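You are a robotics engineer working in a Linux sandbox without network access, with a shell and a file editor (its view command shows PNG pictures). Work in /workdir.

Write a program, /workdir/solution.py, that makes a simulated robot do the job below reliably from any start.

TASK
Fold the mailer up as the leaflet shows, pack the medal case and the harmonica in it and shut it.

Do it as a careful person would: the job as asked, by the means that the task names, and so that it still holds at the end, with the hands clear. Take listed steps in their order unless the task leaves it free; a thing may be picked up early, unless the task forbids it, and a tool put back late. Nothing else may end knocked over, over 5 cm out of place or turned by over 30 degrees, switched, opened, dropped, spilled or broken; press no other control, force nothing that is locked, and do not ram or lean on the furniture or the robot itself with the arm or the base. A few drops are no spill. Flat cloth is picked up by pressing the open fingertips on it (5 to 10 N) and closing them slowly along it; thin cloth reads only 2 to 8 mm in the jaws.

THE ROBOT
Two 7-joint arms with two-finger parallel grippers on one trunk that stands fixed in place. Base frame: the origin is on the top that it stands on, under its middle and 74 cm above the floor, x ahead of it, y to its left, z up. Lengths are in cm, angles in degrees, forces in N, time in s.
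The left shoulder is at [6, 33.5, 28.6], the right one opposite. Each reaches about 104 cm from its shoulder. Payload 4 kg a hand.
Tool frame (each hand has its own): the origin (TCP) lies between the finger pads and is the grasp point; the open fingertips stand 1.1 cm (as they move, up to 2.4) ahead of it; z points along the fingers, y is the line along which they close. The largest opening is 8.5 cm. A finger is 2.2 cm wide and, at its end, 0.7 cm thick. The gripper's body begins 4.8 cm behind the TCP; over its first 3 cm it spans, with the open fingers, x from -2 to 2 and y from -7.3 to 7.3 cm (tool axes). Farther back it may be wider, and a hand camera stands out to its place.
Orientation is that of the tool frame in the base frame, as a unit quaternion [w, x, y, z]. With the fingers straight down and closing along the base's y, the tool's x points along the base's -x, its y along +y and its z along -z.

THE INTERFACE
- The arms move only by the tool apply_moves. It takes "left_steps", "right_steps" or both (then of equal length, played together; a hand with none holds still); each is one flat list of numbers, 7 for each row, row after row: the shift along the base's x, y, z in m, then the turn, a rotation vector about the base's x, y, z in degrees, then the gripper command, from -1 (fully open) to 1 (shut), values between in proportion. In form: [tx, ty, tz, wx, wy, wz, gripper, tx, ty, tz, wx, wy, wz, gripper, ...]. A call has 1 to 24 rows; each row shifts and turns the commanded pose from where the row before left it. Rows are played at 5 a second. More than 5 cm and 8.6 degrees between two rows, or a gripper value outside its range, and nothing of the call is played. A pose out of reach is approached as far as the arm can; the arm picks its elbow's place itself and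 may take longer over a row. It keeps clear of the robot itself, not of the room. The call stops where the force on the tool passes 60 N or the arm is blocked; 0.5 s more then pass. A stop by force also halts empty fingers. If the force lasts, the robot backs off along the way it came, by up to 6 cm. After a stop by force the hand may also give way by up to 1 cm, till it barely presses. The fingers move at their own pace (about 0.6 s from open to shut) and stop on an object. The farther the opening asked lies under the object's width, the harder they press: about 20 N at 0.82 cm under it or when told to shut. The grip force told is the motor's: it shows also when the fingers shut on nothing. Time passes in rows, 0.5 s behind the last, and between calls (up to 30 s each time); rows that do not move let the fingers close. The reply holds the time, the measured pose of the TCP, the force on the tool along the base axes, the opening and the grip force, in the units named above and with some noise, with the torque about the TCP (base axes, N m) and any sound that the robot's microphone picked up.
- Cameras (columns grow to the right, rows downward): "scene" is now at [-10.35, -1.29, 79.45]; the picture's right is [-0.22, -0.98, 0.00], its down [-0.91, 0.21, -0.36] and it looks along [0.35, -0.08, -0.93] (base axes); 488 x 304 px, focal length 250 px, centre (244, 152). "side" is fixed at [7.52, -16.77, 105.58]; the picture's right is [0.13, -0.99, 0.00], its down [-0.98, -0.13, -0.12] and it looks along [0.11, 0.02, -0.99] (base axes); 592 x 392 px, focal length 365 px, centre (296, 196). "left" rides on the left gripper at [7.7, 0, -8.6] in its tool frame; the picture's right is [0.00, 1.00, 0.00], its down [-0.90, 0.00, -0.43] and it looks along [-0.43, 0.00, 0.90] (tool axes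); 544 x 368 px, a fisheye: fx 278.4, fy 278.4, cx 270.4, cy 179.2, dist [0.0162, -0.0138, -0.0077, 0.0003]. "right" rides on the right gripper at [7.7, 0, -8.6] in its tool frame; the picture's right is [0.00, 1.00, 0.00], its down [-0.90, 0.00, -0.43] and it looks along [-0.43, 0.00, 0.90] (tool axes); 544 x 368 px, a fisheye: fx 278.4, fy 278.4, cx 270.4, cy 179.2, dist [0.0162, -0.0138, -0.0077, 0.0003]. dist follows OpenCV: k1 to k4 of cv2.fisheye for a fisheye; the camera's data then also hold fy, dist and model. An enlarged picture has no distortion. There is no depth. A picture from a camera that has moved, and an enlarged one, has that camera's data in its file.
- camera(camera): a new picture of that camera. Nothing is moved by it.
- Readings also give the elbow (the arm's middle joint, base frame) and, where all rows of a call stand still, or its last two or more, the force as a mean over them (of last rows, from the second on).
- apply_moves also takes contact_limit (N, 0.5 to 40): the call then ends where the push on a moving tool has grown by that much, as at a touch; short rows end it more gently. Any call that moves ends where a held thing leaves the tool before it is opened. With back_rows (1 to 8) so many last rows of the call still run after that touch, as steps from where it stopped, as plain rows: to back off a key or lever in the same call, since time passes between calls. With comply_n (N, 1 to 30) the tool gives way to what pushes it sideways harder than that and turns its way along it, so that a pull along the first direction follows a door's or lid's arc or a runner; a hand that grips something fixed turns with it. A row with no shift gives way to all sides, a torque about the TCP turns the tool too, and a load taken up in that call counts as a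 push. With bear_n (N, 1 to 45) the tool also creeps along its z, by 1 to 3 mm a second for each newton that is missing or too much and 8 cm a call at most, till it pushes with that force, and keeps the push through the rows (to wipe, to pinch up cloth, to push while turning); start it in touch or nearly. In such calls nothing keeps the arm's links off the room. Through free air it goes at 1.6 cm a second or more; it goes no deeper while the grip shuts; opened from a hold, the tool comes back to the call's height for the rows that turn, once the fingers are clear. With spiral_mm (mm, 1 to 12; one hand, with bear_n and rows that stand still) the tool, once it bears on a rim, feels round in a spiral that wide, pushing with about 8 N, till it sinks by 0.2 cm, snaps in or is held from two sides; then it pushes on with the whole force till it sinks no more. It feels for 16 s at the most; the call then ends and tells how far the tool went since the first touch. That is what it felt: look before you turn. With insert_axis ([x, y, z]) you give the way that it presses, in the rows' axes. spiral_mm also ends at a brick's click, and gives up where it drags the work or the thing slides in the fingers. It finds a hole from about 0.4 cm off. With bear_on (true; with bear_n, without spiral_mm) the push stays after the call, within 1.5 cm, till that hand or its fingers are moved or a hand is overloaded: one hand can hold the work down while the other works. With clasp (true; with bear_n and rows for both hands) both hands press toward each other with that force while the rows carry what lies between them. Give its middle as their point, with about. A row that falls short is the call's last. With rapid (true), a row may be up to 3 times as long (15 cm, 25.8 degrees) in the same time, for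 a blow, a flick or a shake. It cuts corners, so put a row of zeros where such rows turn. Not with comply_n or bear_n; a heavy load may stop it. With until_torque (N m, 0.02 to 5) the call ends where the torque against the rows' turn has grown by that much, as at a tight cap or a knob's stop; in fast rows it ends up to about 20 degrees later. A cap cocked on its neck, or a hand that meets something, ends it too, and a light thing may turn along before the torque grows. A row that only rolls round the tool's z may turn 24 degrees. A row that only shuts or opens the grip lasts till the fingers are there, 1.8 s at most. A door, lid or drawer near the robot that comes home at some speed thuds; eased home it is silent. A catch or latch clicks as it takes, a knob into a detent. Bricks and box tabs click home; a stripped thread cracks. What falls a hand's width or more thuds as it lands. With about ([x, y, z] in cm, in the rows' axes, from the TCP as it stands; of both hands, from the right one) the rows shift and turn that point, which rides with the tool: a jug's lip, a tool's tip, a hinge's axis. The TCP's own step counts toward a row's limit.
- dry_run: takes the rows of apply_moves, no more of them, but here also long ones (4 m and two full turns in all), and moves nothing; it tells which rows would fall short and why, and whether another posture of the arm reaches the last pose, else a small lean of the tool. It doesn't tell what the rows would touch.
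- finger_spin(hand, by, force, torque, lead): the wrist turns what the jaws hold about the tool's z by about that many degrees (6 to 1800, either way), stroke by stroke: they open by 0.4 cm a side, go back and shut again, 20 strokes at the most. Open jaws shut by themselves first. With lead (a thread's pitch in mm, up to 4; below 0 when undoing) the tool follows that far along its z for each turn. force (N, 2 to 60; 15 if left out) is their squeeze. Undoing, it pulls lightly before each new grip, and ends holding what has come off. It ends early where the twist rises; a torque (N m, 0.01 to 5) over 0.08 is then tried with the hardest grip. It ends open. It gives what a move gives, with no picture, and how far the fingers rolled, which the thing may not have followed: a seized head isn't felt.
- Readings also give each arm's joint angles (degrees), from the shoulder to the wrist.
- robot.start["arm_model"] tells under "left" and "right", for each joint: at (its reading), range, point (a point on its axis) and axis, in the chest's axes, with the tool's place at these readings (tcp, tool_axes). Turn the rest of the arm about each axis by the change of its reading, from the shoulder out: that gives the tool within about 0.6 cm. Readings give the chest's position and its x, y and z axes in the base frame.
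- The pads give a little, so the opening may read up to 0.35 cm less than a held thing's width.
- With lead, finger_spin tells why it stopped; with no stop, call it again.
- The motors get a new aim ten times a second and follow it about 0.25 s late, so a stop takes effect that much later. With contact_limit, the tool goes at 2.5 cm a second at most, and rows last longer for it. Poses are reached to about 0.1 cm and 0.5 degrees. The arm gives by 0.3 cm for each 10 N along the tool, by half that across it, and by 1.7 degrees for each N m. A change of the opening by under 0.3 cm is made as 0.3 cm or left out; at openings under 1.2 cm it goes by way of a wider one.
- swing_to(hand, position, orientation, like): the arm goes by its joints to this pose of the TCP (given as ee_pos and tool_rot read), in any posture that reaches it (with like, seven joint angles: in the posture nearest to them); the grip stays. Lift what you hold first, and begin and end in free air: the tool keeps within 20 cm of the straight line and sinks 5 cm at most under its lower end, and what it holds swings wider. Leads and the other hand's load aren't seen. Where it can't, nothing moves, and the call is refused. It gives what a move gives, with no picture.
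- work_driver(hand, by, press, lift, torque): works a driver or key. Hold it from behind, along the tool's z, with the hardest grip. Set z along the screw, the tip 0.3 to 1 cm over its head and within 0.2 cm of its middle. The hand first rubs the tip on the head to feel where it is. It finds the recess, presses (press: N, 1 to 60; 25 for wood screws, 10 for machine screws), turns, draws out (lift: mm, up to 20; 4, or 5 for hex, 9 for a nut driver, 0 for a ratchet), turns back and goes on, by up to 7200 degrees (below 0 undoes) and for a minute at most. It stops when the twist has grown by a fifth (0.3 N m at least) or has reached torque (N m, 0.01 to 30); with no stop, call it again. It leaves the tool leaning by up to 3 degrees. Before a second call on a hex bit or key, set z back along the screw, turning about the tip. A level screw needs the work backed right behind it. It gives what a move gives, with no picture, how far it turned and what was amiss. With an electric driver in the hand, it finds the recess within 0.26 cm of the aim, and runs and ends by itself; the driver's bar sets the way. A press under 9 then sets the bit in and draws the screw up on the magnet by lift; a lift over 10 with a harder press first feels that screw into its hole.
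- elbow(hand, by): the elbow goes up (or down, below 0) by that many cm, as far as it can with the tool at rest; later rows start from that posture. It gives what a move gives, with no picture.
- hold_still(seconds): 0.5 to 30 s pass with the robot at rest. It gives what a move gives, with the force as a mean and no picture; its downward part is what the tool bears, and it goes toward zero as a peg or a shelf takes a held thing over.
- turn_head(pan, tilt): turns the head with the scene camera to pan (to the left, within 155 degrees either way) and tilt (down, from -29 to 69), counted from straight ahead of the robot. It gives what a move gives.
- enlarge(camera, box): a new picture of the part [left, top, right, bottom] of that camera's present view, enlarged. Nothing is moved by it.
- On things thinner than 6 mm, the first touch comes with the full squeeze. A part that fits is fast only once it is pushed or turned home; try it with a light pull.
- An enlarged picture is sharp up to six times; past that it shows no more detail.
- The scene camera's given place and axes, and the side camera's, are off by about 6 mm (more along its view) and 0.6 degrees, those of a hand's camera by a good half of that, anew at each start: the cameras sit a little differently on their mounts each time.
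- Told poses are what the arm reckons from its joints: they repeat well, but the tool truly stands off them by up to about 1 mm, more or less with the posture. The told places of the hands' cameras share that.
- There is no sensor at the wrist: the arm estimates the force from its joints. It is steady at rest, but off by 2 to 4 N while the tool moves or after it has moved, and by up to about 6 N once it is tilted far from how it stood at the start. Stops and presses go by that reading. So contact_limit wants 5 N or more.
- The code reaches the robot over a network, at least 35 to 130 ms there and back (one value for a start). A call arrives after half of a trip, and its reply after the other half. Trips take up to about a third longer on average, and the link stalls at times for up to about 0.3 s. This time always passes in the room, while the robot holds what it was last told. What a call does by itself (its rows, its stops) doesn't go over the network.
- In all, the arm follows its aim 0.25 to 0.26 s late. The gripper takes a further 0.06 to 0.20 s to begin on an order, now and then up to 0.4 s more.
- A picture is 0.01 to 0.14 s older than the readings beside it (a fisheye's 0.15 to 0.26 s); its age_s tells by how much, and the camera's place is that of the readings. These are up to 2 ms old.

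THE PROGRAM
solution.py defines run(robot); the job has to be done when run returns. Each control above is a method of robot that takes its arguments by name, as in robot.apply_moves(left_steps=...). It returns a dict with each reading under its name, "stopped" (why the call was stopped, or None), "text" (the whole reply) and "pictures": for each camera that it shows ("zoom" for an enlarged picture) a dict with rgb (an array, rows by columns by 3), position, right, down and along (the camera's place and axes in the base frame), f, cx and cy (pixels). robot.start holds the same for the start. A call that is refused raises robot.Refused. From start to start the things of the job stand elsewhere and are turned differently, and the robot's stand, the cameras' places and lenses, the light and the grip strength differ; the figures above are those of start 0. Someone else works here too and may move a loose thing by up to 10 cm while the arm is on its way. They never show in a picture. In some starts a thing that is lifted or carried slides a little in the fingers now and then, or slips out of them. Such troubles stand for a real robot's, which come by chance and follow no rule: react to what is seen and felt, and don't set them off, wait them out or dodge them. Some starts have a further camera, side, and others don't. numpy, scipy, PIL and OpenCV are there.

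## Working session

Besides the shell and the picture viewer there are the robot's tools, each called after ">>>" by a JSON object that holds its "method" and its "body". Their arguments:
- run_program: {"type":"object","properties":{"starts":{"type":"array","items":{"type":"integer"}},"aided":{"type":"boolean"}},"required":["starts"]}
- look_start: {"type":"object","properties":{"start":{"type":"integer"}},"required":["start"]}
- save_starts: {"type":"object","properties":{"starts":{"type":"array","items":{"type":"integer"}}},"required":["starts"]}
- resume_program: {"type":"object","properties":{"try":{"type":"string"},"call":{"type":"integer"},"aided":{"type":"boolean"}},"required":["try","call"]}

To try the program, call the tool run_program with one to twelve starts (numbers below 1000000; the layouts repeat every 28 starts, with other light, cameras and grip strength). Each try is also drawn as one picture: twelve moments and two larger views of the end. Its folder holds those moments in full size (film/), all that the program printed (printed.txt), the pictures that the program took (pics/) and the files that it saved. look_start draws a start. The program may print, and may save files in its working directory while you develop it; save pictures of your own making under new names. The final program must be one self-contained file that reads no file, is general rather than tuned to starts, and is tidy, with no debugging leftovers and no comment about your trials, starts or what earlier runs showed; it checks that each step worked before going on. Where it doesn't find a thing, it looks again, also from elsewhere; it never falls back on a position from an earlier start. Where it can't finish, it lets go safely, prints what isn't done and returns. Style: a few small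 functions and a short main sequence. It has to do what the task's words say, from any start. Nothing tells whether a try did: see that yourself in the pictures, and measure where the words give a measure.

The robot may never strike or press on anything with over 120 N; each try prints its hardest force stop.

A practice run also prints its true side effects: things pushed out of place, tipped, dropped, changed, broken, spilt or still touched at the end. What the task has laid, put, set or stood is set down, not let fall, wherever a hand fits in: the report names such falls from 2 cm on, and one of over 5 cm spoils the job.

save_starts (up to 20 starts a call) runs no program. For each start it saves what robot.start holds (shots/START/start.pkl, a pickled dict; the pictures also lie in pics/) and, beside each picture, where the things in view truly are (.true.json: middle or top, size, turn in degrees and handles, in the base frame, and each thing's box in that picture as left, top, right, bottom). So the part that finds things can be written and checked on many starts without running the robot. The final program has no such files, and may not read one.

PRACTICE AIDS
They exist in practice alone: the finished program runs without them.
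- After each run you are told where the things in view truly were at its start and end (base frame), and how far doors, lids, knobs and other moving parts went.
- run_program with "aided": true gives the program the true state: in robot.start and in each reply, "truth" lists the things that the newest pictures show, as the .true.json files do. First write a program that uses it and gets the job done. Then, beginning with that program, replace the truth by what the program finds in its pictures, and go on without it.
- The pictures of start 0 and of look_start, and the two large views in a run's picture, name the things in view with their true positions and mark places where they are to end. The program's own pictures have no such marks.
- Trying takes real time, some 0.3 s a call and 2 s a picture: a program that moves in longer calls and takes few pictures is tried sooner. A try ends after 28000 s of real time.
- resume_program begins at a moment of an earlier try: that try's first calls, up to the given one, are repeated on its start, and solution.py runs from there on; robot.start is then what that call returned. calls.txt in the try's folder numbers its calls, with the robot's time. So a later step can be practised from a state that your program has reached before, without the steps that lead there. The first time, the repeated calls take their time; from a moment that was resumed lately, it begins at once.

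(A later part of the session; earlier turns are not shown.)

```bash
cd /workdir; cat dev/main.py dev/fin.py; echo ------; cat dev/r.py dev/h.py dev/mk dev/vt.py dev/sm
```

```text
def clear_arms(arms):
    arms.move({hand: [arms.pose(hand, (40 - arms.pose(hand)[0][2]) * UP)] for hand in SIDE})
    for hand in SIDE:
        arms.swing_aside(hand)


def drag_to(arms, eye, x, y):
    for _ in tries("the blank cannot be brought before the robot", 10):
        box, lid_up = eye.box(), "back" in eye.mailer
        shift, hand = vec(x - box.x, y - box.y), "right" if box.y > 0 and not lid_up else "left"
        if abs(shift[0]) < 1 and abs(shift[1]) < 2:
            return
        shift *= min(1.25, (10 if lid_up else 18) / np.linalg.norm(shift))
        way = blend(box, Frame(box.x + shift[0], box.y + shift[1], box.yaw), 5)
        drag(arms, hand, drag_poses(hand, way, lid_up))
        eye.expect({"x": way[3].x, "y": way[3].y})
        arms.rest(hand)


def hold_down(arms, eye, hand, take, release):
    """Have the hand hold the mailer, and take it anew if it had been moved in the meantime."""
    for _ in tries("the mailer cannot be held down"):
        before = eye.box()
        take(arms, hand, before)
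        box = eye.box()
        if box.near(before, 1.5, 6):
            return box
        release(arms, hand, before)


def stand_lid_up(arms, eye):
    """Where the lid lies on the table, it is lifted by stages, each of which gives room to draw the blank off the post."""
    drag_to(arms, eye, min(arms.room - 32.5, 1), -6)
    box = hold_down(arms, eye, "left", hold_lid, let_go)
    for _ in tries("the tuck cannot be lifted"):
        prise_tuck(arms, box)
        if eye.angle("tuck", 0, 50) > 7:
            break
    let_go(arms, "left", box)
    for _ in tries("the lid cannot be lifted", 4):
        box = hold_down(arms, eye, "left", hold_flap, let_go)
        lift_lid(arms, box, eye.mailer.get("back", 0))
        eye.mailer.update(back=45, lid=3, tuck=19)
        back = eye.angle("back", 0, 80)
        let_go(arms, "left", box)
        if back > 48:
            return drag_to(arms, eye, min(arms.room - 8, 25), 3)
        drag_to(arms, eye, min(arms.room - 33 + back / 3, 11), -7)


def bring_by_front_wall(arms, eye, work):
    """Lift the front wall, and by it as a handle turn the blank to the work place, its lid away from the robot."""
    for _ in tries("the blank cannot be taken by its front wall"):
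        f = own_side(hold_down(arms, eye, "left", hold_middle, let_go))
        lift_front_wall(arms, f)
        let_go(arms, "left", f, 5 * (abs(f.yaw) < 90))
        eye.mailer.update(front=88)
        if eye.angle("front", 0, 100) > 70:
            stations = [own_side(eye.box())] + [Frame(max(work.x + 0.5, 20), 5.65, 90, f.side)] * (abs(f.yaw) > 90)
            f = Frame(work.x, work.y, work.yaw, f.side)
            carry(arms, "right", handle_pose, *stations, f)
        let_go_of_front_wall(arms, f)
        eye.mailer.update(front=45)
        if eye.box(f, {"front": (0, 80)}).near(work, 2, 6) and eye.mailer["front"] > 25:
            return


def raise_walls(arms, eye):
    box = hold_down(arms, eye, "right", hold_flap, let_go)
    for _ in tries("the front wall does not stay up"):
        crease_front_wall(arms, box)
        eye.mailer.update(front=85)
        if eye.angle("front", 30) > 80:
            break
    for _ in tries("the back wall does not stay up"):
        if 0 < eye.mailer.get("back", 0) < 40:
            raise Trouble("the lid has sunk back too far to be taken again")
        crease_back_wall(arms, eye.box(), eye.mailer.get("back", 0))
        eye.mailer.update({"back": 88, "lid": 5, **{f"{side} {end} ear": -8 for side in SIDE for end in ("front", "back")}})
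        if eye.angle("back", 0) > 80:
            break
    let_go(arms, "right", box)


def build_side(arms, eye, hand):
    for end, name in (1, "back"), (-1, "front"):
        for _ in tries(f"the {hand} {name} ear is not folded in"):
            fold_ear(arms, hand, eye.box(), end)
            if eye.angle(f"{hand} {name} ear") > 80:
                break
    for _ in tries(f"the {hand} side cannot be lifted"):
        prise_inner_wall(arms, hand, eye.box())
        if eye.angle(f"{hand} inner", 0, 60) > 11:
            break
    box, arms.heard = eye.box(), ""
    if hand == "left":
        box = box.beyond(0, (arms.pose("right")[0] - side_grip(box)[0]) @ spin(box.yaw)[:, 1])
    raise_side(arms, hand, box)
    roll_inner_wall(arms, hand, box)
    for _ in tries(f"the {hand} side's tabs do not click home"):
        seat_tabs(arms, hand, box)
        if arms.heard.count("click") > 1:
            break
    eye.mailer.update({f"{hand} {name}": 90 for name in ("outer", "top", "inner")})
    arms.rest(hand)


def build_sides(arms, eye, x):
    hold_down(arms, eye, "left", hold_floor, leave)
    build_side(arms, eye, "right")
    leave(arms, "left", eye.box())
    keep_lid_back(arms, "right", hold_wall(arms, eye, Frame(x, -3, -15)))
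    build_side(arms, eye, "left")
    arms.lift("right", 0.6)
    carry(arms, "right", side_grip, eye.box(), Frame(x, 0, 0))
    let_go_of_wall(arms, "right", Frame(x, 0, 0))
    eye.box(Frame(x, 0, 0))


def hold_wall(arms, eye, target):
    """The right hand takes the box by its finished wall, slides it to the target and holds it down there."""
    box = hold_down(arms, eye, "right", take_wall, let_go_of_wall)
    carry(arms, "right", side_grip, box, target)
    arms.press("right", 30)
    return eye.box(target)


def fold_wing(arms, hand, box, lid):
    for _ in tries(f"the {hand} wing is not folded"):
        hem_wing(arms, hand, box, lid)
        if 0.35 < arms.opening(hand) < 1.2:
            return arms.wait(8)
        let_go_of_wing(arms, hand, box, lid)


def close_box(arms, eye, middle):
    box = hold_wall(arms, eye, middle)
    lid = eye.mailer["back"] + eye.mailer["lid"]
    fold_wing(arms, "left", box, lid)
    eye.mailer["left wing"] = 170
    let_go_of_wall(arms, "right", box)
    fold_wing(arms, "right", box, lid)
    let_go_of_wing(arms, "right", box, lid)
    eye.mailer.update({"right wing": 100})
    shut_lid(arms, eye, box, lid)
    eye.mailer.update({"left wing": 92, "right wing": 92, "lid": 90, "tuck": 90})
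    for _ in tries("the lid does not stay shut"):
        press_lid(arms, box)
        arms.glide("left", raised(half_level(box), 12))
        eye.box(creases={"lid": (0, 96)}, camera="left")
        arms.glide("left", aside("left"))
        if eye.mailer["lid"] > 83:
            return
        arms.reach("right", box.pose(-3.8, 0, 15, 0), 22)


def do_job(arms, eye):
    clear_arms(arms)
    turned = abs(eye.survey().yaw) > 90
    for item in SIZE:
        packing_grip(arms, eye, item, turned)
    if turned:
        drag_to(arms, eye, min(20, arms.room - 8), 0)
    else:
        eye.calibrate()
        stand_lid_up(arms, eye)
    eye.calibrate()
    x = min(21.5, arms.room - 3)
    bring_by_front_wall(arms, eye, Frame(x, 3, 15))
    raise_walls(arms, eye)
    build_sides(arms, eye, x)
    for item in SIZE:
        put_in(arms, eye, item)
    close_box(arms, eye, Frame(x, 0, 0))


def let_go_safely(arms):
    for hand in SIDE:
        if arms.laden(hand):
            arms.go(hand, raised(arms.pose(hand), -arms.pose(hand)[0][2]), step=0.5, contact_limit=8)
        tip, rot, gap = arms.pose(hand, gap=min(arms.opening(hand) + 2, OPEN))
        arms.insist(hand, *[(tip, rot, gap)] * 3, go_on=False)
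        arms.go(hand, (tip - 12 * rot[:, 2], rot, gap), step=0.5, contact_limit=15)


def run(robot):
    arms = Arms(robot)
    try:
        do_job(arms, Eye(arms))
    except (Trouble, robot.Refused) as trouble:
        print(f"The mailer is not packed and shut: {trouble}.")
        let_go_safely(arms)
------

NAMES={'front':'front wall','back':'back wall','lid':'lid','tuck':'tuck flap'}
for _s in SIDE:
    for _a,_b in(('front ear','front ear'),('back ear','back ear'),('outer wall','outer'),('wall top','top'),('inner wall','inner'),('lid wing','wing')): NAMES[_s+' '+_b]=_s+' '+_a
import time
class DevEye(Eye):
    def picture(s,camera,bounds=None):
        p=super().picture(camera,bounds); a=s.arms
        pickle.dump(dict(n=a.n,tag=[f.name for f in traceback.extract_stack()[-5:-1]],T=dict(a.T),seen=list(a.seen),pics={camera:p},mailer=dict(s.mailer),now={k:v for k,v in a.now.items() if k not in('pictures','truth')}),REC); REC.flush()
        return p
    def box(s,guess=None,creases=None,camera='scene'):
        a=s.arms; n=a.n; b=super().box(guess,creases,camera); who=[f.name for f in traceback.extract_stack()[:-1] if f.name not in('angle','box','g')][-1]
        if 'mailer' in a.T:
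            t=a.box(); names=[k for k in('front','back','lid') if k in s.mailer and k not in(creases or{}) and abs(s.mailer[k]-a.T.get('mailer '+NAMES[k],{}).get('now',0))>3.5]+list(creases or{})
            errs={k:(s.mailer[k],a.T.get('mailer '+NAMES[k],{}).get('now',np.nan)) for k in names}
            bad=np.hypot(b.x-t.x,b.y-t.y)>.27 or abs(wrap(b.yaw-t.yaw))>1.2
            if VERBOSE or who=='drag_to' or creases or bad and s.errors['scene'].any() or a.n-n>1:
                log(f"#{a.n} t{a.now['t']:.0f} EYE{'!' if bad and s.errors['scene'].any() else ''} {who} x{a.n-n} ({b.x:.1f},{b.y:.1f},{b.yaw:.1f}) err({b.x-t.x:.2f},{b.y-t.y:.2f},{wrap(b.yaw-t.yaw):.1f})",*[f'{k}={v:.0f}/{w:.0f}' for k,(v,w) in errs.items()])
        else: log(f"#{a.n} t{a.now['t']:.0f} EYE {who} x{a.n-n} ({b.x:.1f},{b.y:.1f},{b.yaw:.1f})",*[f'{k}={s.mailer[k]:.0f}' for k in creases or()])
        return b
    def told(s,what,name):
        a=s.arms; p=s.places.get(name); t=a.T.get(name)
        log(f"#{a.n} t{a.now['t']:.0f} {what} {name[:4]} ({p.x:.1f},{p.y:.1f},{p.yaw:.0f})",*[f"err({p.x-t['centre'][0]:.2f},{p.y-t['centre'][1]:.2f},{wrap(2*(p.yaw-t['yaw']))/2:.1f}) z{t['centre'][2]} tilt{t['tilt']}"] if t else [])
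    def find(s,name,pictures=None):
        r=super().find(name,pictures); s.told('FIND',name); return r
    def sees(s,name,camera,*a):
        r=super().sees(name,camera,*a); s.told(f'SEES {camera} {r}',name); return r
    def survey(s):
        r=super().survey(); log('room',s.arms.room,'stands',len(s.stands)); return r
    def calibrate(s):
        r=super().calibrate(); t=s.arms.box() if 'mailer' in s.arms.T else r
        log(f'CAL err({r.x-t.x:.2f},{r.y-t.y:.2f},{wrap(r.yaw-t.yaw):.1f})',{k:np.round(v,2).tolist() for k,v in s.errors.items()}); return r
STATE=open('state.pkl','wb'); RESUME=None; VERBOSE=False; SNAP=False; STOP=None
def traced(f):
    def g(*a,**k):
        arms=a[0] if isinstance(a[0],Arms) else None
        r=f(*a,**k)
        if arms: arms.state(f.__name__)
        if STOP==f.__name__: raise Trouble('STOP')
        return r
    return g
def _state(s,tag):
    if 'mailer' in s.T: Dev.snap(s,tag)
    else: log(f"#{s.n} t{s.now['t']:.0f}",tag)
class Run(Dev):
    quiet=True; strict=False
    state=_state; eye=None
    def call(s,name,**k):
        e=s.eye
        if e:
            if not getattr(s,'static',0) and hasattr(e,'bare'): s.static=1; pickle.dump(('static',dict(wide=e.wide,map=e.map.__dict__,bare=e.bare)),STATE)
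            pickle.dump((s.n,dict(mailer=dict(e.mailer),errors={k:v.copy() for k,v in e.errors.items()},places={k:(p.x,p.y,p.yaw) for k,p in e.places.items()},stands=e.stands,room=s.room,gap=dict(s.gap),sent=dict(s.sent),T=dict(s.T))),STATE); STATE.flush()
        return super().call(name,**k)
    def can_reach(s,hand,pose):
        ok=super().can_reach(hand,pose)
        if not ok: log('  ! dry',hand,pose[0],s.heard[s.heard.rfind('would fall'):][:110])
        return ok
    def snap(s,tag='',cam='scene'):
        if SNAP: Dev.snap(s,tag,cam)
    def best_route(s,hand,pose,height):
        key=(hand,*pose[0])
        if getattr(s,'key',0)==key and np.linalg.norm(s.pose(hand)[0]-pose[0])>1.2 and s.n-s.keyn<7 and s.now['stopped']: log('  ! reach again',hand,[f.name for f in traceback.extract_stack()[-5:-2]])
        s.key,s.keyn=key,s.n
        return super().best_route(hand,pose,height)
for _n in 'clear_arms drag_to stand_lid_up bring_by_front_wall raise_walls build_side build_sides put_in close_box packing_grip fold_wing hold_wall shut_lid'.split(): globals()[_n]=traced(globals()[_n])
def tries(failure,count=3):
    for i in range(count):
        if i>('put aside' in failure) and 'brought before' not in failure and 'not seen' not in failure: log('  ! RETRY',failure)
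        yield i
    raise Trouble(failure)
def run(robot):
    arms=Run(robot); eye=arms.eye=DevEye(arms)
    if RESUME:
        S={}; f=open(f'/workdir/runs/{RESUME[0]}/state.pkl','rb')
        while f.peek(1): k,v=pickle.load(f); S[k]=v
        d=S[min(RESUME[1],max(k for k in S if k!='static'))]; eye.mailer,eye.errors,eye.stands,arms.room,arms.gap,arms.sent=[d[k] for k in('mailer','errors','stands','room','gap','sent')]
        arms.T={**d['T'],**arms.T}; eye.places={k:Frame(*v) for k,v in d['places'].items()}; arms.n=RESUME[1]; eye.expect({})
        eye.wide,eye.bare=S['static']['wide'],S['static']['bare']; eye.map=Plan.__new__(Plan); eye.map.__dict__=S['static']['map']
    try:
        do_job(arms,eye); log('DONE',arms.now['t'],'cpu',time.process_time())
    except (Trouble,robot.Refused) as e: log('Trouble:',str(e)[:200],[f.name for f in traceback.extract_tb(e.__traceback__)])
    except Exception: log('Trouble EXC',traceback.format_exc()[-900:])

import pickle,sys,traceback
PATHS=open('paths.pkl','wb')
def short(n): return ''.join(w[0] if w not in ('lid','left') else {'lid':'D','left':'L'}[w] for w in n.split()[1:]).upper()
LOG=open('log.txt','w'); REC=open('rec.pkl','wb')
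def log(*a):
    print(*[np.round(x,1) if isinstance(x,(np.ndarray,float)) else x for x in a],file=LOG); LOG.flush()
class Dev(Arms):
    quiet=False; strict=True; last=[]
    def __init__(s,robot):
        super().__init__(robot); s.T={}; s.n=0; s.rec=[]; s.take(robot.start)
    def take(s,r):
        s.seen={t['name']:t for t in r.get('truth') or []} or getattr(s,'seen',{})
        s.T.update(s.seen)
    def call(s,name,**k):
        s.n+=1; r=super().call(name,**k); s.take(r)
        if name in('apply_moves','swing_to','hold_still'):
            extra=[l for l in r['text'].split('\n') if l.strip() and not l.startswith(('t:','left_','right_','chest','head pan','stops so far')) and 'joints allow' not in l]
            hs=[h for h in SIDE if h+'_steps' in k or k.get('hand')==h]
            s.last=hs or s.last
            if (extra or not s.quiet or any(abs(s.swivel(h))>85 for h in hs)) and not(len(extra)==1 and 'held thing' in extra[0]): log(f"#{s.n} t={r['t']:.0f}",*[f"{h[0]}{np.round(s.pose(h,gap=r[h+'_finger_gap'])[0],1).tolist()} F{[round(x) for x in r[h+'_wrist_force']]} g{r[h+'_finger_gap']:.1f} j{','.join(str(round(x)) for x in r[h+'_joint angles'])} sw{s.swivel(h):.0f} e{','.join(str(round(x)) for x in r[h+'_elbow'])}" for h in hs],*[e.replace('out of reach, approached as far as the arm can','OOR').replace('the force on the tool changed by as much as was asked; the commanded pose now lies on the row','touch')[:120] for e in extra])
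        return r
    def move(s,paths,**k):
        for h,ps in paths.items():
            m=min(stretch(h,p[0],p[1]) for p in ps)
            if m<25: log('  ! stretch',h,m)
        pickle.dump((s.n,paths,{h:s.pose(h) for h in SIDE},getattr(s,'st',{}),k,[f.name for f in traceback.extract_stack()[-7:-1]]),PATHS); PATHS.flush()
        ok=super().move(paths,**k)
        if not ok and s.strict and 'held thing' not in str(s.now['stopped']) and 'contact_limit' not in k: s.snap('ABORT'); raise SystemExit
        return ok
    def keep(s,tag,**k):
        r=s.call('enlarge' if 'box' in k else 'camera',**k)
        s.rec.append(dict(n=s.n,tag=tag,T=dict(s.T),seen=list(s.seen),pics=r.get('pictures'),now={k:v for k,v in s.now.items() if k not in('pictures','truth')}))
        pickle.dump(s.rec[-1],REC); REC.flush(); return r
    def snap(s,tag='',cam='scene'):
        if not(s.rec and s.rec[-1]['n']==s.n): s.keep('snap '+tag,camera=cam)
        m=s.T.get('mailer'); st={short(n):round(t['now']) for n,t in sorted(s.T.items()) if 'now' in t and n.startswith('mailer')}
        st['box']=m and (*m['centre'][:2],wrap(m['yaw']+90),m['tilt'])
        for n in('medal case','harmonica'):
            if n in s.T: st[n[:4]]=(*s.T[n]['centre'],s.T[n]['yaw'],s.T[n]['tilt'])
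        old=getattr(s,'st',{}); s.st=st
        log(f"#{s.n} t{s.now['t']:.0f}",tag,' '.join(f'{k}={v}'.replace(' ','') for k,v in st.items() if old.get(k,0)!=v),*[f"{h[0]}F{[round(x) for x in s.now[h+'_wrist_force']]}g{s.now[h+'_finger_gap']:.1f}".replace(' ','') for h in s.last if max(map(abs,s.now[h+'_wrist_force']))>3 or s.now[h+'_gripper_force']>5 and s.now[h+'_finger_gap']>.1])
    def swivel(s,h):
        p,R=s.tcp(h); e=p-30.95*R[:,2]-shoulder(h); e/=np.linalg.norm(e); up=UP-e*e[2]; up/=np.linalg.norm(up); d=vec(*s.now[h+'_elbow'])-shoulder(h)
        return SIDE[h]*np.degrees(np.arctan2(d@np.cross(up,e),d@up))
    def box(s):
        m=s.T['mailer']; return Frame(*m['centre'][:2],wrap(m['yaw']+90))
#!/bin/sh
cd /workdir/dev; f=""; for a in "$@"; do f="$f $a.py"; done; cat core.py h.py $f > /workdir/solution.py
import sys,time; sys.path.insert(0,'/workdir/dev')
from data import *
import cv2
for f in ('core','model','see','eye','items'): exec(open(f'/workdir/dev/{f}.py').read())
def tbox(r):
    m=r['T']['mailer']; return Frame(*m['centre'][:2],wrap(m['yaw']+90))
NAMES={'front wall':'front','back wall':'back','lid':'lid','tuck flap':'tuck'}
for s,o in(('left','left'),('right','right')):
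    for a,b in(('front ear','front ear'),('back ear','back ear'),('outer wall','outer'),('wall top','top'),('inner wall','inner'),('lid wing','wing')): NAMES[s+' '+a]=o+' '+b
def tang(r): return {NAMES[n[7:]]:t['now'] for n,t in r['T'].items() if n.startswith('mailer ') and 'now' in t}
def show(ims,cols,scale=1):
    h=max(i.shape[0] for i in ims); w=max(i.shape[1] for i in ims)
    ims=[np.pad(i if i.ndim==3 else np.dstack([i]*3),((0,h-i.shape[0]),(0,w-i.shape[1]),(0,0))) for i in ims]; ims+=[ims[0]*0]*(-len(ims)%cols)
    im=np.vstack([np.hstack(ims[i:i+cols]) for i in range(0,len(ims),cols)])
    cv2.imwrite('/workdir/v/a.png',cv2.resize(im,None,fx=scale,fy=scale,interpolation=cv2.INTER_AREA))
def grey(e): return np.ascontiguousarray(np.dstack([((e+1)*127).astype(np.uint8)]*3))
def flip(im): return np.ascontiguousarray(im[::-1,::-1])
def label(im,t): cv2.putText(im,t,(3,16),0,.55,(0,200,255),2); return im
class FakeRobot:
    def __init__(s,now): s.start=now
def rp(r): return {**pic(r),'robot':hiding(Arms(FakeRobot(r['now'])))}
def st(b,**k): return dict(x=b.x,y=b.y,yaw=b.yaw,size=1,**k)
def corrected(picture,seen,true):
    turn=spin(true.yaw-seen['yaw'])
    return {**picture,**{a:turn@picture[a] for a in('right','down','along')},'position':true.at(0,0)+turn@(picture['position']-frame_of(seen).at(0,0))/seen['size']}
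def overlay(P,s):
    c=P.card(); im=grey(c[...,0]); im[...,1]=np.clip(im[...,1]-c[...,1]*120,0,255); m=mailer_mask(P,s); m=m[...,0]-m[...,1]; im[cv2.morphologyEx((m>.5).astype(np.uint8),cv2.MORPH_GRADIENT,np.ones((2,2)))>0]=(0,0,255); return flip(im)
#!/bin/sh
# anomalies of last N runs
for d in $(ls -d /workdir/runs/* | sort -V | tail -${1:-1}); do echo "== $(basename $d)"; grep -E "OOR|ABORT|stopped in row [0-9]+ \([a-z]* hand\): the|force|!|blocked|thud|Trouble|DONE|False|FIND.*z[2-9]|close_box|CAL| sw" $d/log.txt | grep -vE "heard: click|touch's line|EYE close_box" | sed 's/the force on the tool passed its limit/FORCE/; s/(the readings are from after the stop)//; s/{.scene.*//' | cut -c1-${2:-200}; done
```

```bash
cd /workdir; tail -25 runs/117_start95/log.txt | cut -c1-330; cat > /tmp/p.py <<'E'
import sys,pickle,numpy as np
d,a,b=sys.argv[1],int(sys.argv[2]),int(sys.argv[3])
f=open(f'/workdir/runs/{d}/paths.pkl','rb'); L=[]
while f.peek(1): L.append(pickle.load(f))
np.set_printoptions(precision=2,suppress=True)
for i,(n,paths,now,st,k,stack) in enumerate(L):
    if a<=n<=b:
        nxt=L[i+1][2] if i+1<len(L) else None
        print(n,stack[-3:],*[f"{h[0]} aim{p[-1][0]} g{p[-1][2]:.1f} off{(nxt[h][0]-p[-1][0]) if nxt else ''}" for h,p in paths.items()])
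E
ls runs/117_start95 runs/117_start95/film; tail -30 runs/117_start95/calls.txt | cut -c1-150
```

```text
#538 t1328 SEES left True meda (26.1,44.1,60) err(0.13,0.23,-0.5) z1.0 tilt0
#543 t1335 EYE! lower_into x1 (21.3,0.2,-0.1) err(0.25,0.29,-0.1)
#553 t1355 EYE! lower_into x1 (21.5,0.1,-0.1) err(0.40,0.25,-0.1)
#556 t1360 SEES left True meda (22.1,0.2,0) err(0.27,0.19,1.0) z8.8 tilt4
#564 t1377 EYE! put_in x1 (21.4,0.2,-0.1) err(0.26,0.29,-0.1)
#565 t1377 SEES scene True meda (21.6,0.3,-0) err(0.14,0.22,-0.4) z1.3 tilt0
#566 t1377 EYE! put_in x1 (21.4,0.2,-0.2) err(0.29,0.29,-0.2)
#567 t1377 put_in meda=(21.5,0.1,1.3,180.0,0)
#569 t1377 packing_grip 
#574 t1391 SEES right True harm (4.6,-48.8,43) err(-0.33,-0.41,-1.0) z1.0 tilt0
#579 t1397 EYE! lower_into x1 (21.4,0.2,-0.1) err(0.29,0.29,-0.1)
#588 t1416 EYE! lower_into x1 (21.4,0.2,-0.2) err(0.33,0.32,-0.2)
#591 t1420 SEES right True harm (18.9,3.5,68) err(-0.62,3.95,-21.9) z7.7 tilt0
#599 t1436 EYE! put_in x1 (21.4,0.2,-0.1) err(0.26,0.29,-0.1)
#600 t1436 SEES scene True harm (19.6,-0.1,91) err(0.14,0.34,1.0) z3.2 tilt0
#601 t1436 EYE! put_in x1 (21.4,0.2,-0.2) err(0.29,0.29,-0.2)
#602 t1436 put_in harm=(19.5,-0.4,3.2,-90.0,0)
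#603 t1436 EYE! hold_down x1 (21.4,0.2,-0.1) err(0.33,0.29,-0.1)
#609 t1456 EYE! hold_down x1 (21.4,0.5,-0.2) err(0.16,0.26,-0.2)
#612 t1463 EYE! hold_wall x1 (21.7,0.3,-0.6) err(0.19,0.28,-0.6)
#613 t1463 hold_wall BW=90 FW=90 RWT=84 box=(21.5,0.0,0.0,0) meda=(21.8,0.2,1.3,179.0,0) harm=(19.8,-0.2,3.2,-90.0,0) rF[0,-2,27]g0.9
#622 t1494 fold_wing LDW=172 D=1 RIW=96 TF=17 box=(21.5,0.1,0.0,0) meda=(21.8,0.3,1.3,180.0,0) harm=(19.9,-0.2,3.2,-90.0,0) lF[-5,2,1]g0.6
#638 t1538 fold_wing D=0 RDW=172 box=(21.7,0.1,0.0,0) meda=(22.0,0.3,1.3,-180.0,0) harm=(20.0,-0.3,3.2,-89.0,0) rF[1,-1,-4]g0.6
#654 t1582 shut_lid FW=89 LDW=103 LWT=82 D=66 RDW=102 TF=56 box=(21.6,0.1,1.0,0) meda=(22.1,0.3,1.3,-178.0,0) harm=(20.3,-0.3,3.2,-88.0,0)
Trouble: the mailer is not seen ['run', 'do_job', 'g', 'close_box', 'box', 'box', 'tries']
runs/117_start95:
calls.txt
film
film.png
log.txt
paths.pkl
pics
printed.txt
rec.pkl
solution.py
state.pkl

runs/117_start95/film:
00_0s.png
01_67s.png
02_115s.png
03_223s.png
04_432s.png
05_627s.png
06_771s.png
07_1045s.png
08_1299s.png
09_1440s.png
10_1494s.png
11_1629s.png
643 1553.4 s apply_moves
644 1556.8 s apply_moves
645 1557.7 s elbow
646 1561.1 s apply_moves
647 1564.2 s apply_moves
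648 1566.0 s apply_moves
649 1568.6 s apply_moves
650 1569.8 s apply_moves
651 1572.0 s apply_moves
652 1577.4 s apply_moves
653 1582.0 s apply_moves
654 1582.1 s camera
655 1585.3 s apply_moves
656 1591.9 s hold_still
657 1593.7 s apply_moves
658 1597.4 s apply_moves
659 1598.7 s elbow
660 1601.9 s apply_moves
661 1607.3 s apply_moves
662 1608.7 s apply_moves
663 1609.8 s hold_still
664 1609.9 s camera
665 1614.0 s hold_still
666 1614.1 s camera
667 1618.3 s hold_still
668 1618.4 s camera
669 1624.3 s hold_still
670 1624.4 s camera
671 1628.9 s hold_still
672 1629.0 s camera
```

```bash
cd /workdir; python /tmp/p.py 117_start95 612 662; echo; grep -E "fold_wing|shut_lid|close_box" runs/117*/log.txt | grep -E "shut_lid" | cut -c1-250; for s in 86 85; do n=$(grep " shut_lid" runs/117_start$s/log.txt | sed 's/#\([0-9]*\).*/\1/'); python /tmp/p.py 117_start$s $((n-12)) $((n+3)); echo; done
```

```text
614 ['hem_wing', 'glide', 'go'] l aim[25.02 30.24 20.  ] g0.0 off[-0.02 -0.06 -0.02]
617 ['hem_wing', 'glide', 'go'] l aim[29.57 24.19 18.03] g0.0 off[ 0.09  0.05 -0.01]
618 ['fold_wing', 'hem_wing', 'go'] l aim[27.37  6.51 14.02] g2.4 off[-0.09  0.02  0.11]
619 ['hem_wing', 'insist', 'go'] l aim[27.22  6.52 14.02] g0.0 off[-0.12  0.01  0.14]
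622 ['lift', 'insist', 'go'] r aim[19.17 -8.85  0.95] g0.0 off[ 0.01 -0.03 -0.59]
623 ['let_go_of_wall', 'insist', 'go'] r aim[19.09 -8.69  1.2 ] g3.0 off[-0.23 -0.04 -0.5 ]
624 ['leave', 'insist', 'go'] r aim[14.36 -8.68  9.  ] g3.0 off[-0.   -0.1   0.05]
625 ['rest', 'reach', 'go'] r aim[ 24.   -38.    26.11] g3.0 off[ 0.   -0.06 -0.03]
627 ['rest', 'reach', 'go'] r aim[ 14. -68.  22.] g3.0 off[ 0.01  0.09 13.72]
629 ['hem_wing', 'glide', 'go'] r aim[ 24.35 -29.75  20.  ] g0.0 off[ 0.02 -0.03 -0.03]
632 ['hem_wing', 'glide', 'go'] r aim[ 29.03 -23.81  18.03] g0.0 off[ 0.03 -0.02 -0.  ]
633 ['fold_wing', 'hem_wing', 'go'] r aim[27.23 -6.08 14.02] g2.4 off[ 0.05 -0.01  0.11]
635 ['hem_wing', 'insist', 'go'] r aim[27.08 -6.08 14.02] g0.0 off[0.04 0.04 0.09]
638 ['let_go_of_wing', 'insist', 'go'] r aim[27.78 -6.09 14.02] g3.3 off[ 0.04 -0.    0.08]
639 ['let_go_of_wing', 'insist', 'go'] r aim[ 27.7  -13.79  14.02] g3.3 off[0.06 0.   0.04]
640 ['let_go_of_wing', 'glide', 'go'] r aim[ 14. -68.  22.] g0.0 off[0.01 0.06 0.  ]
642 ['shut_lid', 'insist', 'go'] l aim[21.09  6.58 10.66] g0.0 off[-0.08 -0.05  0.13]
643 ['shut_lid', 'reach', 'go'] r aim[ 24.   -38.    22.46] g0.0 off[-0.07  0.   -0.06]
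645 ['shut_lid', 'reach', 'go'] r aim[14.68  3.36 17.43] g0.0 off[-0.06 -0.    0.02]
646 ['g', 'shut_lid', 'go'] r aim[16.52  3.34  9.16] g0.0 off[-0.28  0.01  0.  ]
647 ['close_box', 'g', 'shut_lid'] l aim[20.35  6.59  9.25] g0.0 off[-0.    0.04  1.11] r aim[15.72  3.34  7.72] g0.0 off[-0.35  0.01  0.18]
648 ['g', 'shut_lid', 'go'] r aim[18.01  0.32 10.97] g0.0 off[ 0.13 -0.08  0.74]
649 ['let_go_of_wing', 'insist', 'go'] l aim[20.63  6.59  9.9 ] g3.3 off[-0.15  0.03 -0.29]
650 ['let_go_of_wing', 'insist', 'go'] l aim[20.71 14.29  9.9 ] g3.3 off[-0.06  0.07 -1.03]
651 ['let_go_of_wing', 'glide', 'go'] l aim[14. 68. 22.] g0.0 off[-0.06 -0.06 -0.01]
654 ['close_box', 'press_lid', 'go'] r aim[17.89  0.32  6.2 ] g0.0 off[0.02 0.04 0.62]
656 ['close_box', 'press_lid', 'go'] r aim[17.89  0.32 12.  ] g0.0 off[ 0.01 -0.03 -0.63]
657 ['rest', 'reach', 'go'] r aim[ 25.   -25.    18.31] g0.0 off[-0.01  0.04 -0.07]
659 ['rest', 'reach', 'go'] r aim[ 14. -68.  22.] g0.0 off[-0.06 -0.01  0.02]
660 ['close_box', 'glide', 'go'] l aim[25.02 30.24 32.  ] g0.0 off

runs/117_start101/log.txt:#505 t1177 shut_lid BW=91 FW=89 LDW=103 D=65 RDW=103 TF=104 box=(21.7,0.0,0.0,0) meda=(22.2,0.3,1.3,-179.0,0) harm=(20.0,-0.2,3.2,92.0,0)
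runs/117_start76/log.txt:#507 t1159 shut_lid BW=91 FW=89 LDW=103 D=66 RDW=102 TF=104 box=(21.7,0.1,-1.0,0) meda=(22.0,0.0,1.3,179.0,0) harm=(20.2,0.0,3.2,-91.0,0)
runs/117_start85/log.txt:#462 t1106 shut_lid BW=91 FW=89 LDW=103 D=66 RDW=103 TF=104 box=(21.7,-0.1,-1.0,0) meda=(22.1,-0.1,1.3,180.0,0) harm=(19.6,0.1,3.2,-90.0,0)
runs/117_start86/log.txt:#606 t1484 shut_lid BW=91 FW=89 LDW=103 D=66 RDW=102 TF=104 box=(21.9,-0.1,1.0,0) meda=(22.4,-0.2,1.3,-179.0,0) harm=(20.2,0.2,3.2,92.0,0)
runs/117_start88/log.txt:#475 t1174 shut_lid BW=91 FW=89 LDW=103 D=65 RDW=102 TF=104 box=(21.5,-0.2,-1.0,0) meda=(21.8,-1.0,1.3,180.0,0) harm=(19.7,-0.3,3.2,89.0,0)
runs/117_start89/log.txt:#460 t1088 shut_lid BW=91 FW=89 LDW=103 D=65 RDW=103 TF=104 box=(21.8,0.0,-1.0,0) meda=(21.9,0.4,1.3,-180.0,0) harm=(19.8,-0.1,3.2,90.0,0)
runs/117_start90/log.txt:#470 t1156 shut_lid BW=91 FW=89 LDW=103 D=66 RDW=103 TF=104 box=(21.7,-0.1,0.0,0) meda=(21.9,-0.4,1.3,-179.0,0) harm=(20.2,0.2,3.2,91.0,0)
runs/117_start91/log.txt:#486 t1108 shut_lid BW=91 FW=89 LDW=103 D=65 RIW=87 RDW=102 TF=104 box=(21.7,0.0,0.0,0) meda=(21.8,-0.1,1.3,0.0,0) harm=(20.2,-0.1,3.2,91.0,0)
runs/117_start92/log.txt:#480 t1135 shut_lid BW=91 FW=89 LDW=103 D=66 RIW=91 RDW=103 TF=104 box=(21.8,0.0,0.0,0) meda=(22.0,0.0,1.3,-179.0,0) harm=(19.6,-0.1,3.2,91.0,0)
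runs/117_start94/log.txt:#499 t1177 shut_lid BW=91 FW=89 LDW=103 D=65 RDW=103 TF=104 box=(21.5,0.0,0.0,0) meda=(21.6,0.1,1.3,180.0,0) harm=(19.0,-0.8,3.2,-85.0,0)
runs/117_start95/log.txt:#654 t1582 shut_lid FW=89 LDW=103 LWT=82 D=66 RDW=102 TF=56 box=(21.6,0.1,1.0,0) meda=(22.1,0.3,1.3,-178.0,0) harm=(20.3,-0.3,3.2,-88.0,0)
594 ['shut_lid', 'insist', 'go'] l aim[20.96  6.45 10.66] g0.0 off[-0.08 -0.05  0.11]
595 ['shut_lid', 'reach', 'go'] r aim[ 29.   -38.    22.32] g0.0 off[ 0.07 -0.03 -0.02]
597 ['shut_lid', 'reach', 'go'] r aim[14.59  3.15 17.43] g0.0 off[-0.06  0.06 -0.1 ]
598 ['g', 'shut_lid', 'go'] r aim[16.42  3.15  9.16] g0.0 off[-0.23  0.05 -0.05]
599 ['close_box', 'g', 'shut_lid'] l aim[20.22  6.45  9.25] g0.0 off[-0.08  0.01  0.19] r aim[15.62  3.15  7.72] g0.0 off[-0.09 -0.01 -0.07]
600 ['g', 'shut_lid', 'go'] r aim[17.95  0.15 10.97] g0.0 off[-0.08 -0.   -0.09]
601 ['let_go_of_wing', 'insist', 'go'] l aim[20.49  6.45  9.9 ] g3.3 off[-0.   -0.02 -0.1 ]
602 ['let_go_of_wing', 'insist', 'go'] l aim[20.49 14.15  9.9 ] g3.3 off[-0.01  0.03 -0.07]
603 ['let_go_of_wing', 'glide', 'go'] l aim[14. 68. 22.] g0.0 off[ 0.08 -0.1  -0.02]
606 ['close_box', 'press_lid', 'go'] r aim[17.83  0.15  6.2 ] g0.0 off[0.02 0.07 0.05]
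608 ['close_box', 'press_lid', 'go'] r aim[17.83  0.15 12.  ] g0.0 off[ 0.05 -0.09 -0.1 ]
609 ['rest', 'reach', 'go'] r aim[ 24.   -38.    25.49] g0.0 off[ 0.07  0.09 -0.03]

450 ['shut_lid', 'insist', 'go'] l aim[20.91  6.45 10.66] g0.0 off[ 0.04 -0.02  0.03]
451 ['shut_lid', 'reach', 'go'] r aim[ 24.   -38.    22.46] g0.0 off[-0.05 -0.01  0.02]
453 ['shut_lid', 'reach', 'go'] r aim[14.54  3.15 17.43] g0.0 off[-0.01  0.03 -0.05]
454 ['g', 'shut_lid', 'go'] r aim[16.37  3.15  9.16] g0.0 off[-0.1   0.05 -0.03]
455 ['close_box', 'g', 'shut_lid'] l aim[20.17  6.45  9.25] g0.0 off[-0.07 -0.04  0.25] r aim[15.57  3.15  7.72] g0.0 off[-0.11 -0.05 -0.13]
456 ['g', 'shut_lid', 'go'] r aim[17.9   0.15 10.97] g0.0 off[ 0.02 -0.06 -0.1 ]
457 ['let_go_of_wing', 'insist', 'go'] l aim[20.44  6.45  9.9 ] g3.3 off[ 0.06  0.05 -0.06]
458 ['let_go_of_wing', 'insist', 'go'] l aim[20.44 14.15  9.9 ] g3.3 off[ 0.01  0.1  -0.04]
459 ['let_go_of_wing', 'glide', 'go'] l aim[14. 68. 22.] g0.0 off[ 0.08 -0.11 -0.04]
462 ['close_box', 'press_lid', 'go'] r aim[17.77  0.15  6.2 ] g0.0 off[0.06 0.01 0.13]
464 ['close_box', 'press_lid', 'go'] r aim[17.77  0.15 12.  ] g0.0 off[-0.03 -0.03 -0.09]
465 ['rest', 'reach', 'go'] r aim[ 24.   -38.    18.38] g0.0 off[ 0.   -0.01 -0.05]
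```

View /workdir/runs/117_start95/film/11_1629s.png

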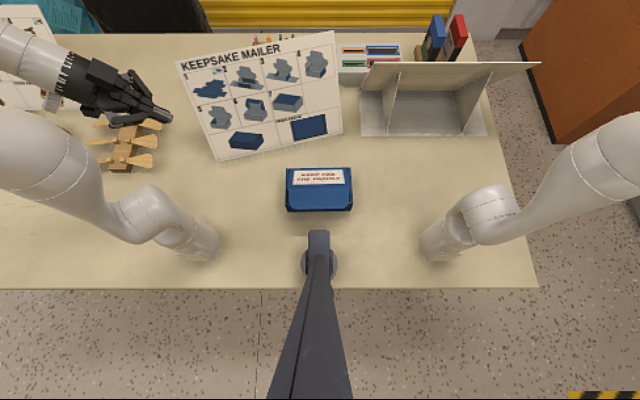

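```bash
cd /workdir; python - <<'E'
import pickle,numpy as np,sys
sys.path.insert(0,'dev')
np.set_printoptions(precision=2,suppress=True)
f=open('runs/117_start95/state.pkl','rb'); S={}
while f.peek(1): k,v=pickle.load(f); S[k]=v
for k in range(644,654): print(k,{h:v[0] for h,v in S[k]['sent'].items()},S[k]['gap'])
from scipy.spatial.transform import Rotation as R
for d,a in(('117_start95',642),('117_start86',594)):
  f=open(f'runs/{d}/paths.pkl','rb'); L=[]
  while f.peek(1): L.append(pickle.load(f))
  for i,(n,paths,now,st,k,stack) in enumerate(L):
    if a<=n<=a+8:
        print(n,[ (h[0],L[i+1][2][h][0], R.from_matrix(L[i+1][2][h][1]@p[-1][1].T).as_rotvec(degrees=True)) for h,p in paths.items()], 'left now',L[i+1][2]['left'][0])
E
grep -n "LWT" runs/117_start95/log.txt | cut -c1-250; cat runs/117_start95/printed.txt | tail -20 | cut -c1-600; grep -rh "joints allow" runs/*/printed.txt runs/*/log.txt | head -3 | cut -c1-400
```

```text
644 {'right': array([ 24.97, -38.24,  24.6 ])} {'left': np.float64(0.0), 'right': np.float64(0.0)}
645 {} {'left': np.float64(0.0), 'right': np.float64(0.0)}
646 {} {'left': np.float64(0.0), 'right': np.float64(0.0)}
647 {} {'left': np.float64(0.0), 'right': np.float64(0.0)}
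648 {} {'left': np.float64(0.0), 'right': np.float64(0.0)}
649 {} {'left': np.float64(0.0), 'right': np.float64(0.0)}
650 {} {'left': np.float64(3.3000000000000003), 'right': np.float64(0.0)}
651 {} {'left': np.float64(3.3000000000000003), 'right': np.float64(0.0)}
652 {} {'left': np.float64(0.0), 'right': np.float64(0.0)}
653 {'left': array([14.  , 68.  , 24.37])} {'left': np.float64(0.0), 'right': np.float64(0.0)}
642 [('l', array([21.02,  6.54, 10.78]), array([-0.06,  0.12,  0.37]))] left now [21.02  6.54 10.78]
643 [('r', array([ 23.93, -38.  ,  22.39]), array([ 0.02, -0.1 , -0.08]))] left now [21.04  6.53 10.76]
645 [('r', array([14.63,  3.36, 17.44]), array([-0.11,  0.12, -0.05]))] left now [21.05  6.51 10.76]
646 [('r', array([16.24,  3.34,  9.16]), array([0.12, 0.46, 0.18]))] left now [21.3   6.54 10.67]
647 [('l', array([20.35,  6.63, 10.36]), array([-1.14,  1.26,  0.07])), ('r', array([15.37,  3.35,  7.9 ]), array([0.12, 0.46, 0.3 ]))] left now [20.35  6.63 10.36]
648 [('r', array([18.14,  0.24, 11.71]), array([-0.  , -0.11, -0.05]))] left now [20.23  6.58 10.21]
649 [('l', array([20.47,  6.62,  9.61]), array([ 0.54, -0.59, -0.5 ]))] left now [20.47  6.62  9.61]
650 [('l', array([20.65, 14.36,  8.86]), array([ 1.45, -0.55, -0.1 ]))] left now [20.65 14.36  8.86]
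594 [('l', array([20.89,  6.4 , 10.77]), array([-0.05,  0.38, -0.05]))] left now [20.89  6.4  10.77]
595 [('r', array([ 29.07, -38.03,  22.3 ]), array([0.13, 0.19, 0.18]))] left now [20.91  6.41 10.75]
597 [('r', array([14.53,  3.21, 17.32]), array([-0.11, -0.11, -0.25]))] left now [20.91  6.4  10.73]
598 [('r', array([16.2 ,  3.2 ,  9.11]), array([-0.  ,  0.11, -0.02]))] left now [21.12  6.42 10.63]
599 [('l', array([20.14,  6.46,  9.44]), array([-0.03,  0.37, -0.14])), ('r', array([15.53,  3.14,  7.65]), array([ 0.  ,  0.  , -0.13]))] left now [20.14  6.46  9.44]
600 [('r', array([17.87,  0.15, 10.88]), array([-0.11, -0.11, -0.25]))] left now [20.09  6.46  9.3 ]
601 [('l', array([20.49,  6.43,  9.79]), array([0.51, 0.19, 0.08]))] left now [20.49  6.43  9.79]
602 [('l', array([20.48, 14.18,  9.82]), array([0.54, 0.19, 0.24]))] left now [20.48 14.18  9.82]
44:#429 t1066 build_side BW=88 FW=88 LWT=1 D=0 RBE=90 RFE=90 RIW=98 ROW=90 RWT=81 box=(23.1,3.2,14.0,0)
53:#520 t1299 build_side BW=91 FW=91 LBE=90 LFE=90 LIW=98 LOW=90 LWT=81 D=-1 RDW=0 RWT=83 TF=18 box=(21.4,-2.9,-15.0,0)
81:#654 t1582 shut_lid FW=89 LDW=103 LWT=82 D=66 RDW=102 TF=56 box=(21.6,0.1,1.0,0) meda=(22.1,0.3,1.3,-178.0,0) harm=(20.3,-0.3,3.2,-88.0,0)
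left joints allow a turn about the tool's z of: [70.0, -330.0]
left joints allow a turn about the tool's z of: [0.0, -360.0]
right joints allow a turn about the tool's z of: [340.0, -50.0]
```

```bash
cd /workdir; python - <<'E'
import pickle,numpy as np,sys,glob,re
sys.path.insert(0,'dev')
np.set_printoptions(precision=2,suppress=True)
for d in sorted(glob.glob('runs/11[27]*')):
  f=open(f'{d}/paths.pkl','rb'); L=[]
  while f.peek(1): L.append(pickle.load(f))
  for i,(n,paths,now,st,k,stack) in enumerate(L):
    if stack[-1]=='shut_lid' and len(paths)==2:
        b=st['box']; l=paths['left'][-1][0]; r=paths['right'][-1][0]; nx=L[i+1][2]
        p=L[i-1]
        print(d[5:], 'aim l rel',l[:2]-b[:2],'r rel',r[:2]-b[:2],'yaw',b[2],'tuckoff',now['right'][0]-p[1]['right'][-1][0],'loff',nx['left'][0]-l,'roff',nx['right'][0]-r,'FW',st['FW'],'BW',st['BW'],'LWT',st['LWT'],st['LIW'],st['RWT'],st['RIW'])
E
```

```text
112_start56 aim l rel [-1.46  6.27] r rel [-6.08  3.  ] yaw 0.0 tuckoff [-0.19  0.06 -0.08] loff [-0.11 -0.03  0.15] roff [-0.05 -0.07 -0.11] FW 90 BW 89 LWT 82 98 90 90
112_start59 aim l rel [-1.45  6.19] r rel [-6.05  2.89] yaw 0.0 tuckoff [-0.26  0.12 -0.05] loff [-0.04  0.03  0.08] roff [-0.12  0.1  -0.08] FW 90 BW 89 LWT 83 96 88 91
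112_start65 aim l rel [-1.46  6.23] r rel [-6.02  2.88] yaw 1.0 tuckoff [-0.2   0.06  0.03] loff [-0.02 -0.01  0.22] roff [-0.16 -0.01 -0.07] FW 90 BW 89 LWT 84 96 87 92
112_start68 aim l rel [-1.52  6.29] r rel [-6.12  2.99] yaw 1.0 tuckoff [-0.12  0.05  0.05] loff [-0.1   0.02  0.19] roff [-0.02  0.   -0.04] FW 90 BW 89 LWT 81 98 91 88
112_start69 aim l rel [-1.52  6.15] r rel [-6.12  2.85] yaw 0.0 tuckoff [-0.19  0.03  0.01] loff [ 0.02 -0.01  0.23] roff [-0.13 -0.01 -0.19] FW 90 BW 90 LWT 83 97 87 92
112_start75 aim l rel [-1.48  6.49] r rel [-6.07  3.19] yaw 0.0 tuckoff [-0.18  0.03 -0.03] loff [-0.02  0.01  0.13] roff [-0.03 -0.03 -0.12] FW 90 BW 90 LWT 82 98 91 88
112_start83 aim l rel [-1.44  6.37] r rel [-6.03  3.05] yaw 1.0 tuckoff [-0.26  0.05  0.04] loff [-0.09 -0.05  0.17] roff [-0.17 -0.06 -0.04] FW 90 BW 90 LWT 85 95 91 89
117_start101 aim l rel [-1.47  6.24] r rel [-6.07  2.94] yaw 0.0 tuckoff [-0.24  0.05  0.05] loff [-0.03 -0.05  0.25] roff [-0.19 -0.07 -0.08] FW 90 BW 89 LWT 86 93 91 88
117_start76 aim l rel [-1.44  6.04] r rel [-6.05  2.76] yaw 0.0 tuckoff [-0.24  0.03  0.  ] loff [-0.04 -0.03  0.14] roff [-0.13 -0.02 -0.15] FW 90 BW 90 LWT 85 95 87 92
117_start85 aim l rel [-1.43  6.25] r rel [-6.03  2.95] yaw 0.0 tuckoff [-0.1   0.05 -0.03] loff [-0.07 -0.04  0.25] roff [-0.11 -0.05 -0.13] FW 90 BW 89 LWT 84 96 88 92
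117_start86 aim l rel [-1.48  6.35] r rel [-6.08  3.05] yaw 0.0 tuckoff [-0.23  0.05 -0.05] loff [-0.08  0.01  0.19] roff [-0.09 -0.01 -0.07] FW 90 BW 90 LWT 81 98 84 96
117_start88 aim l rel [-1.34  6.09] r rel [-5.94  2.79] yaw 0.0 tuckoff [-0.13  0.03  0.12] loff [-0.08 -0.05  0.33] roff [-0.13 -0.04 -0.05] FW 90 BW 90 LWT 84 95 93 86
117_start89 aim l rel [-1.43  6.27] r rel [-6.03  2.97] yaw 0.0 tuckoff [-0.13  0.03  0.06] loff [-0.03 -0.06  0.26] roff [-0.09 -0.07 -0.07] FW 90 BW 89 LWT 83 97 89 90
117_start90 aim l rel [-1.5  6.3] r rel [-6.1  3. ] yaw 1.0 tuckoff [-0.12  0.05  0.  ] loff [-0.06 -0.01  0.18] roff [-0.06 -0.02 -0.14] FW 90 BW 90 LWT 82 97 90 89
117_start91 aim l rel [-1.4   6.21] r rel [-6.    2.91] yaw 1.0 tuckoff [-0.21  0.07 -0.02] loff [-0.1   0.02  0.16] roff [-0.12  0.   -0.04] FW 90 BW 90 LWT 81 98 93 86
117_start92 aim l rel [-1.4  6.3] r rel [-6.  3.] yaw 0.0 tuckoff [-0.14 -0.   -0.07] loff [-0.13  0.04  0.13] roff [-0.08 -0.06 -0.12] FW 90 BW 89 LWT 86 94 89 90
117_start94 aim l rel [-1.42  6.25] r rel [-6.01  2.94] yaw 1.0 tuckoff [-0.25  0.05  0.03] loff [-0.03  0.01  0.25] roff [-0.18 -0.08 -0.06] FW 90 BW 90 LWT 83 96 90 90
117_start95 aim l rel [-1.35  6.49] r rel [-5.98  3.24] yaw 0.0 tuckoff [-0.28  0.01  0.  ] loff [-0.    0.04  1.11] roff [-0.35  0.01  0.18] FW 90 BW 90 LWT 81 98 84 96
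```

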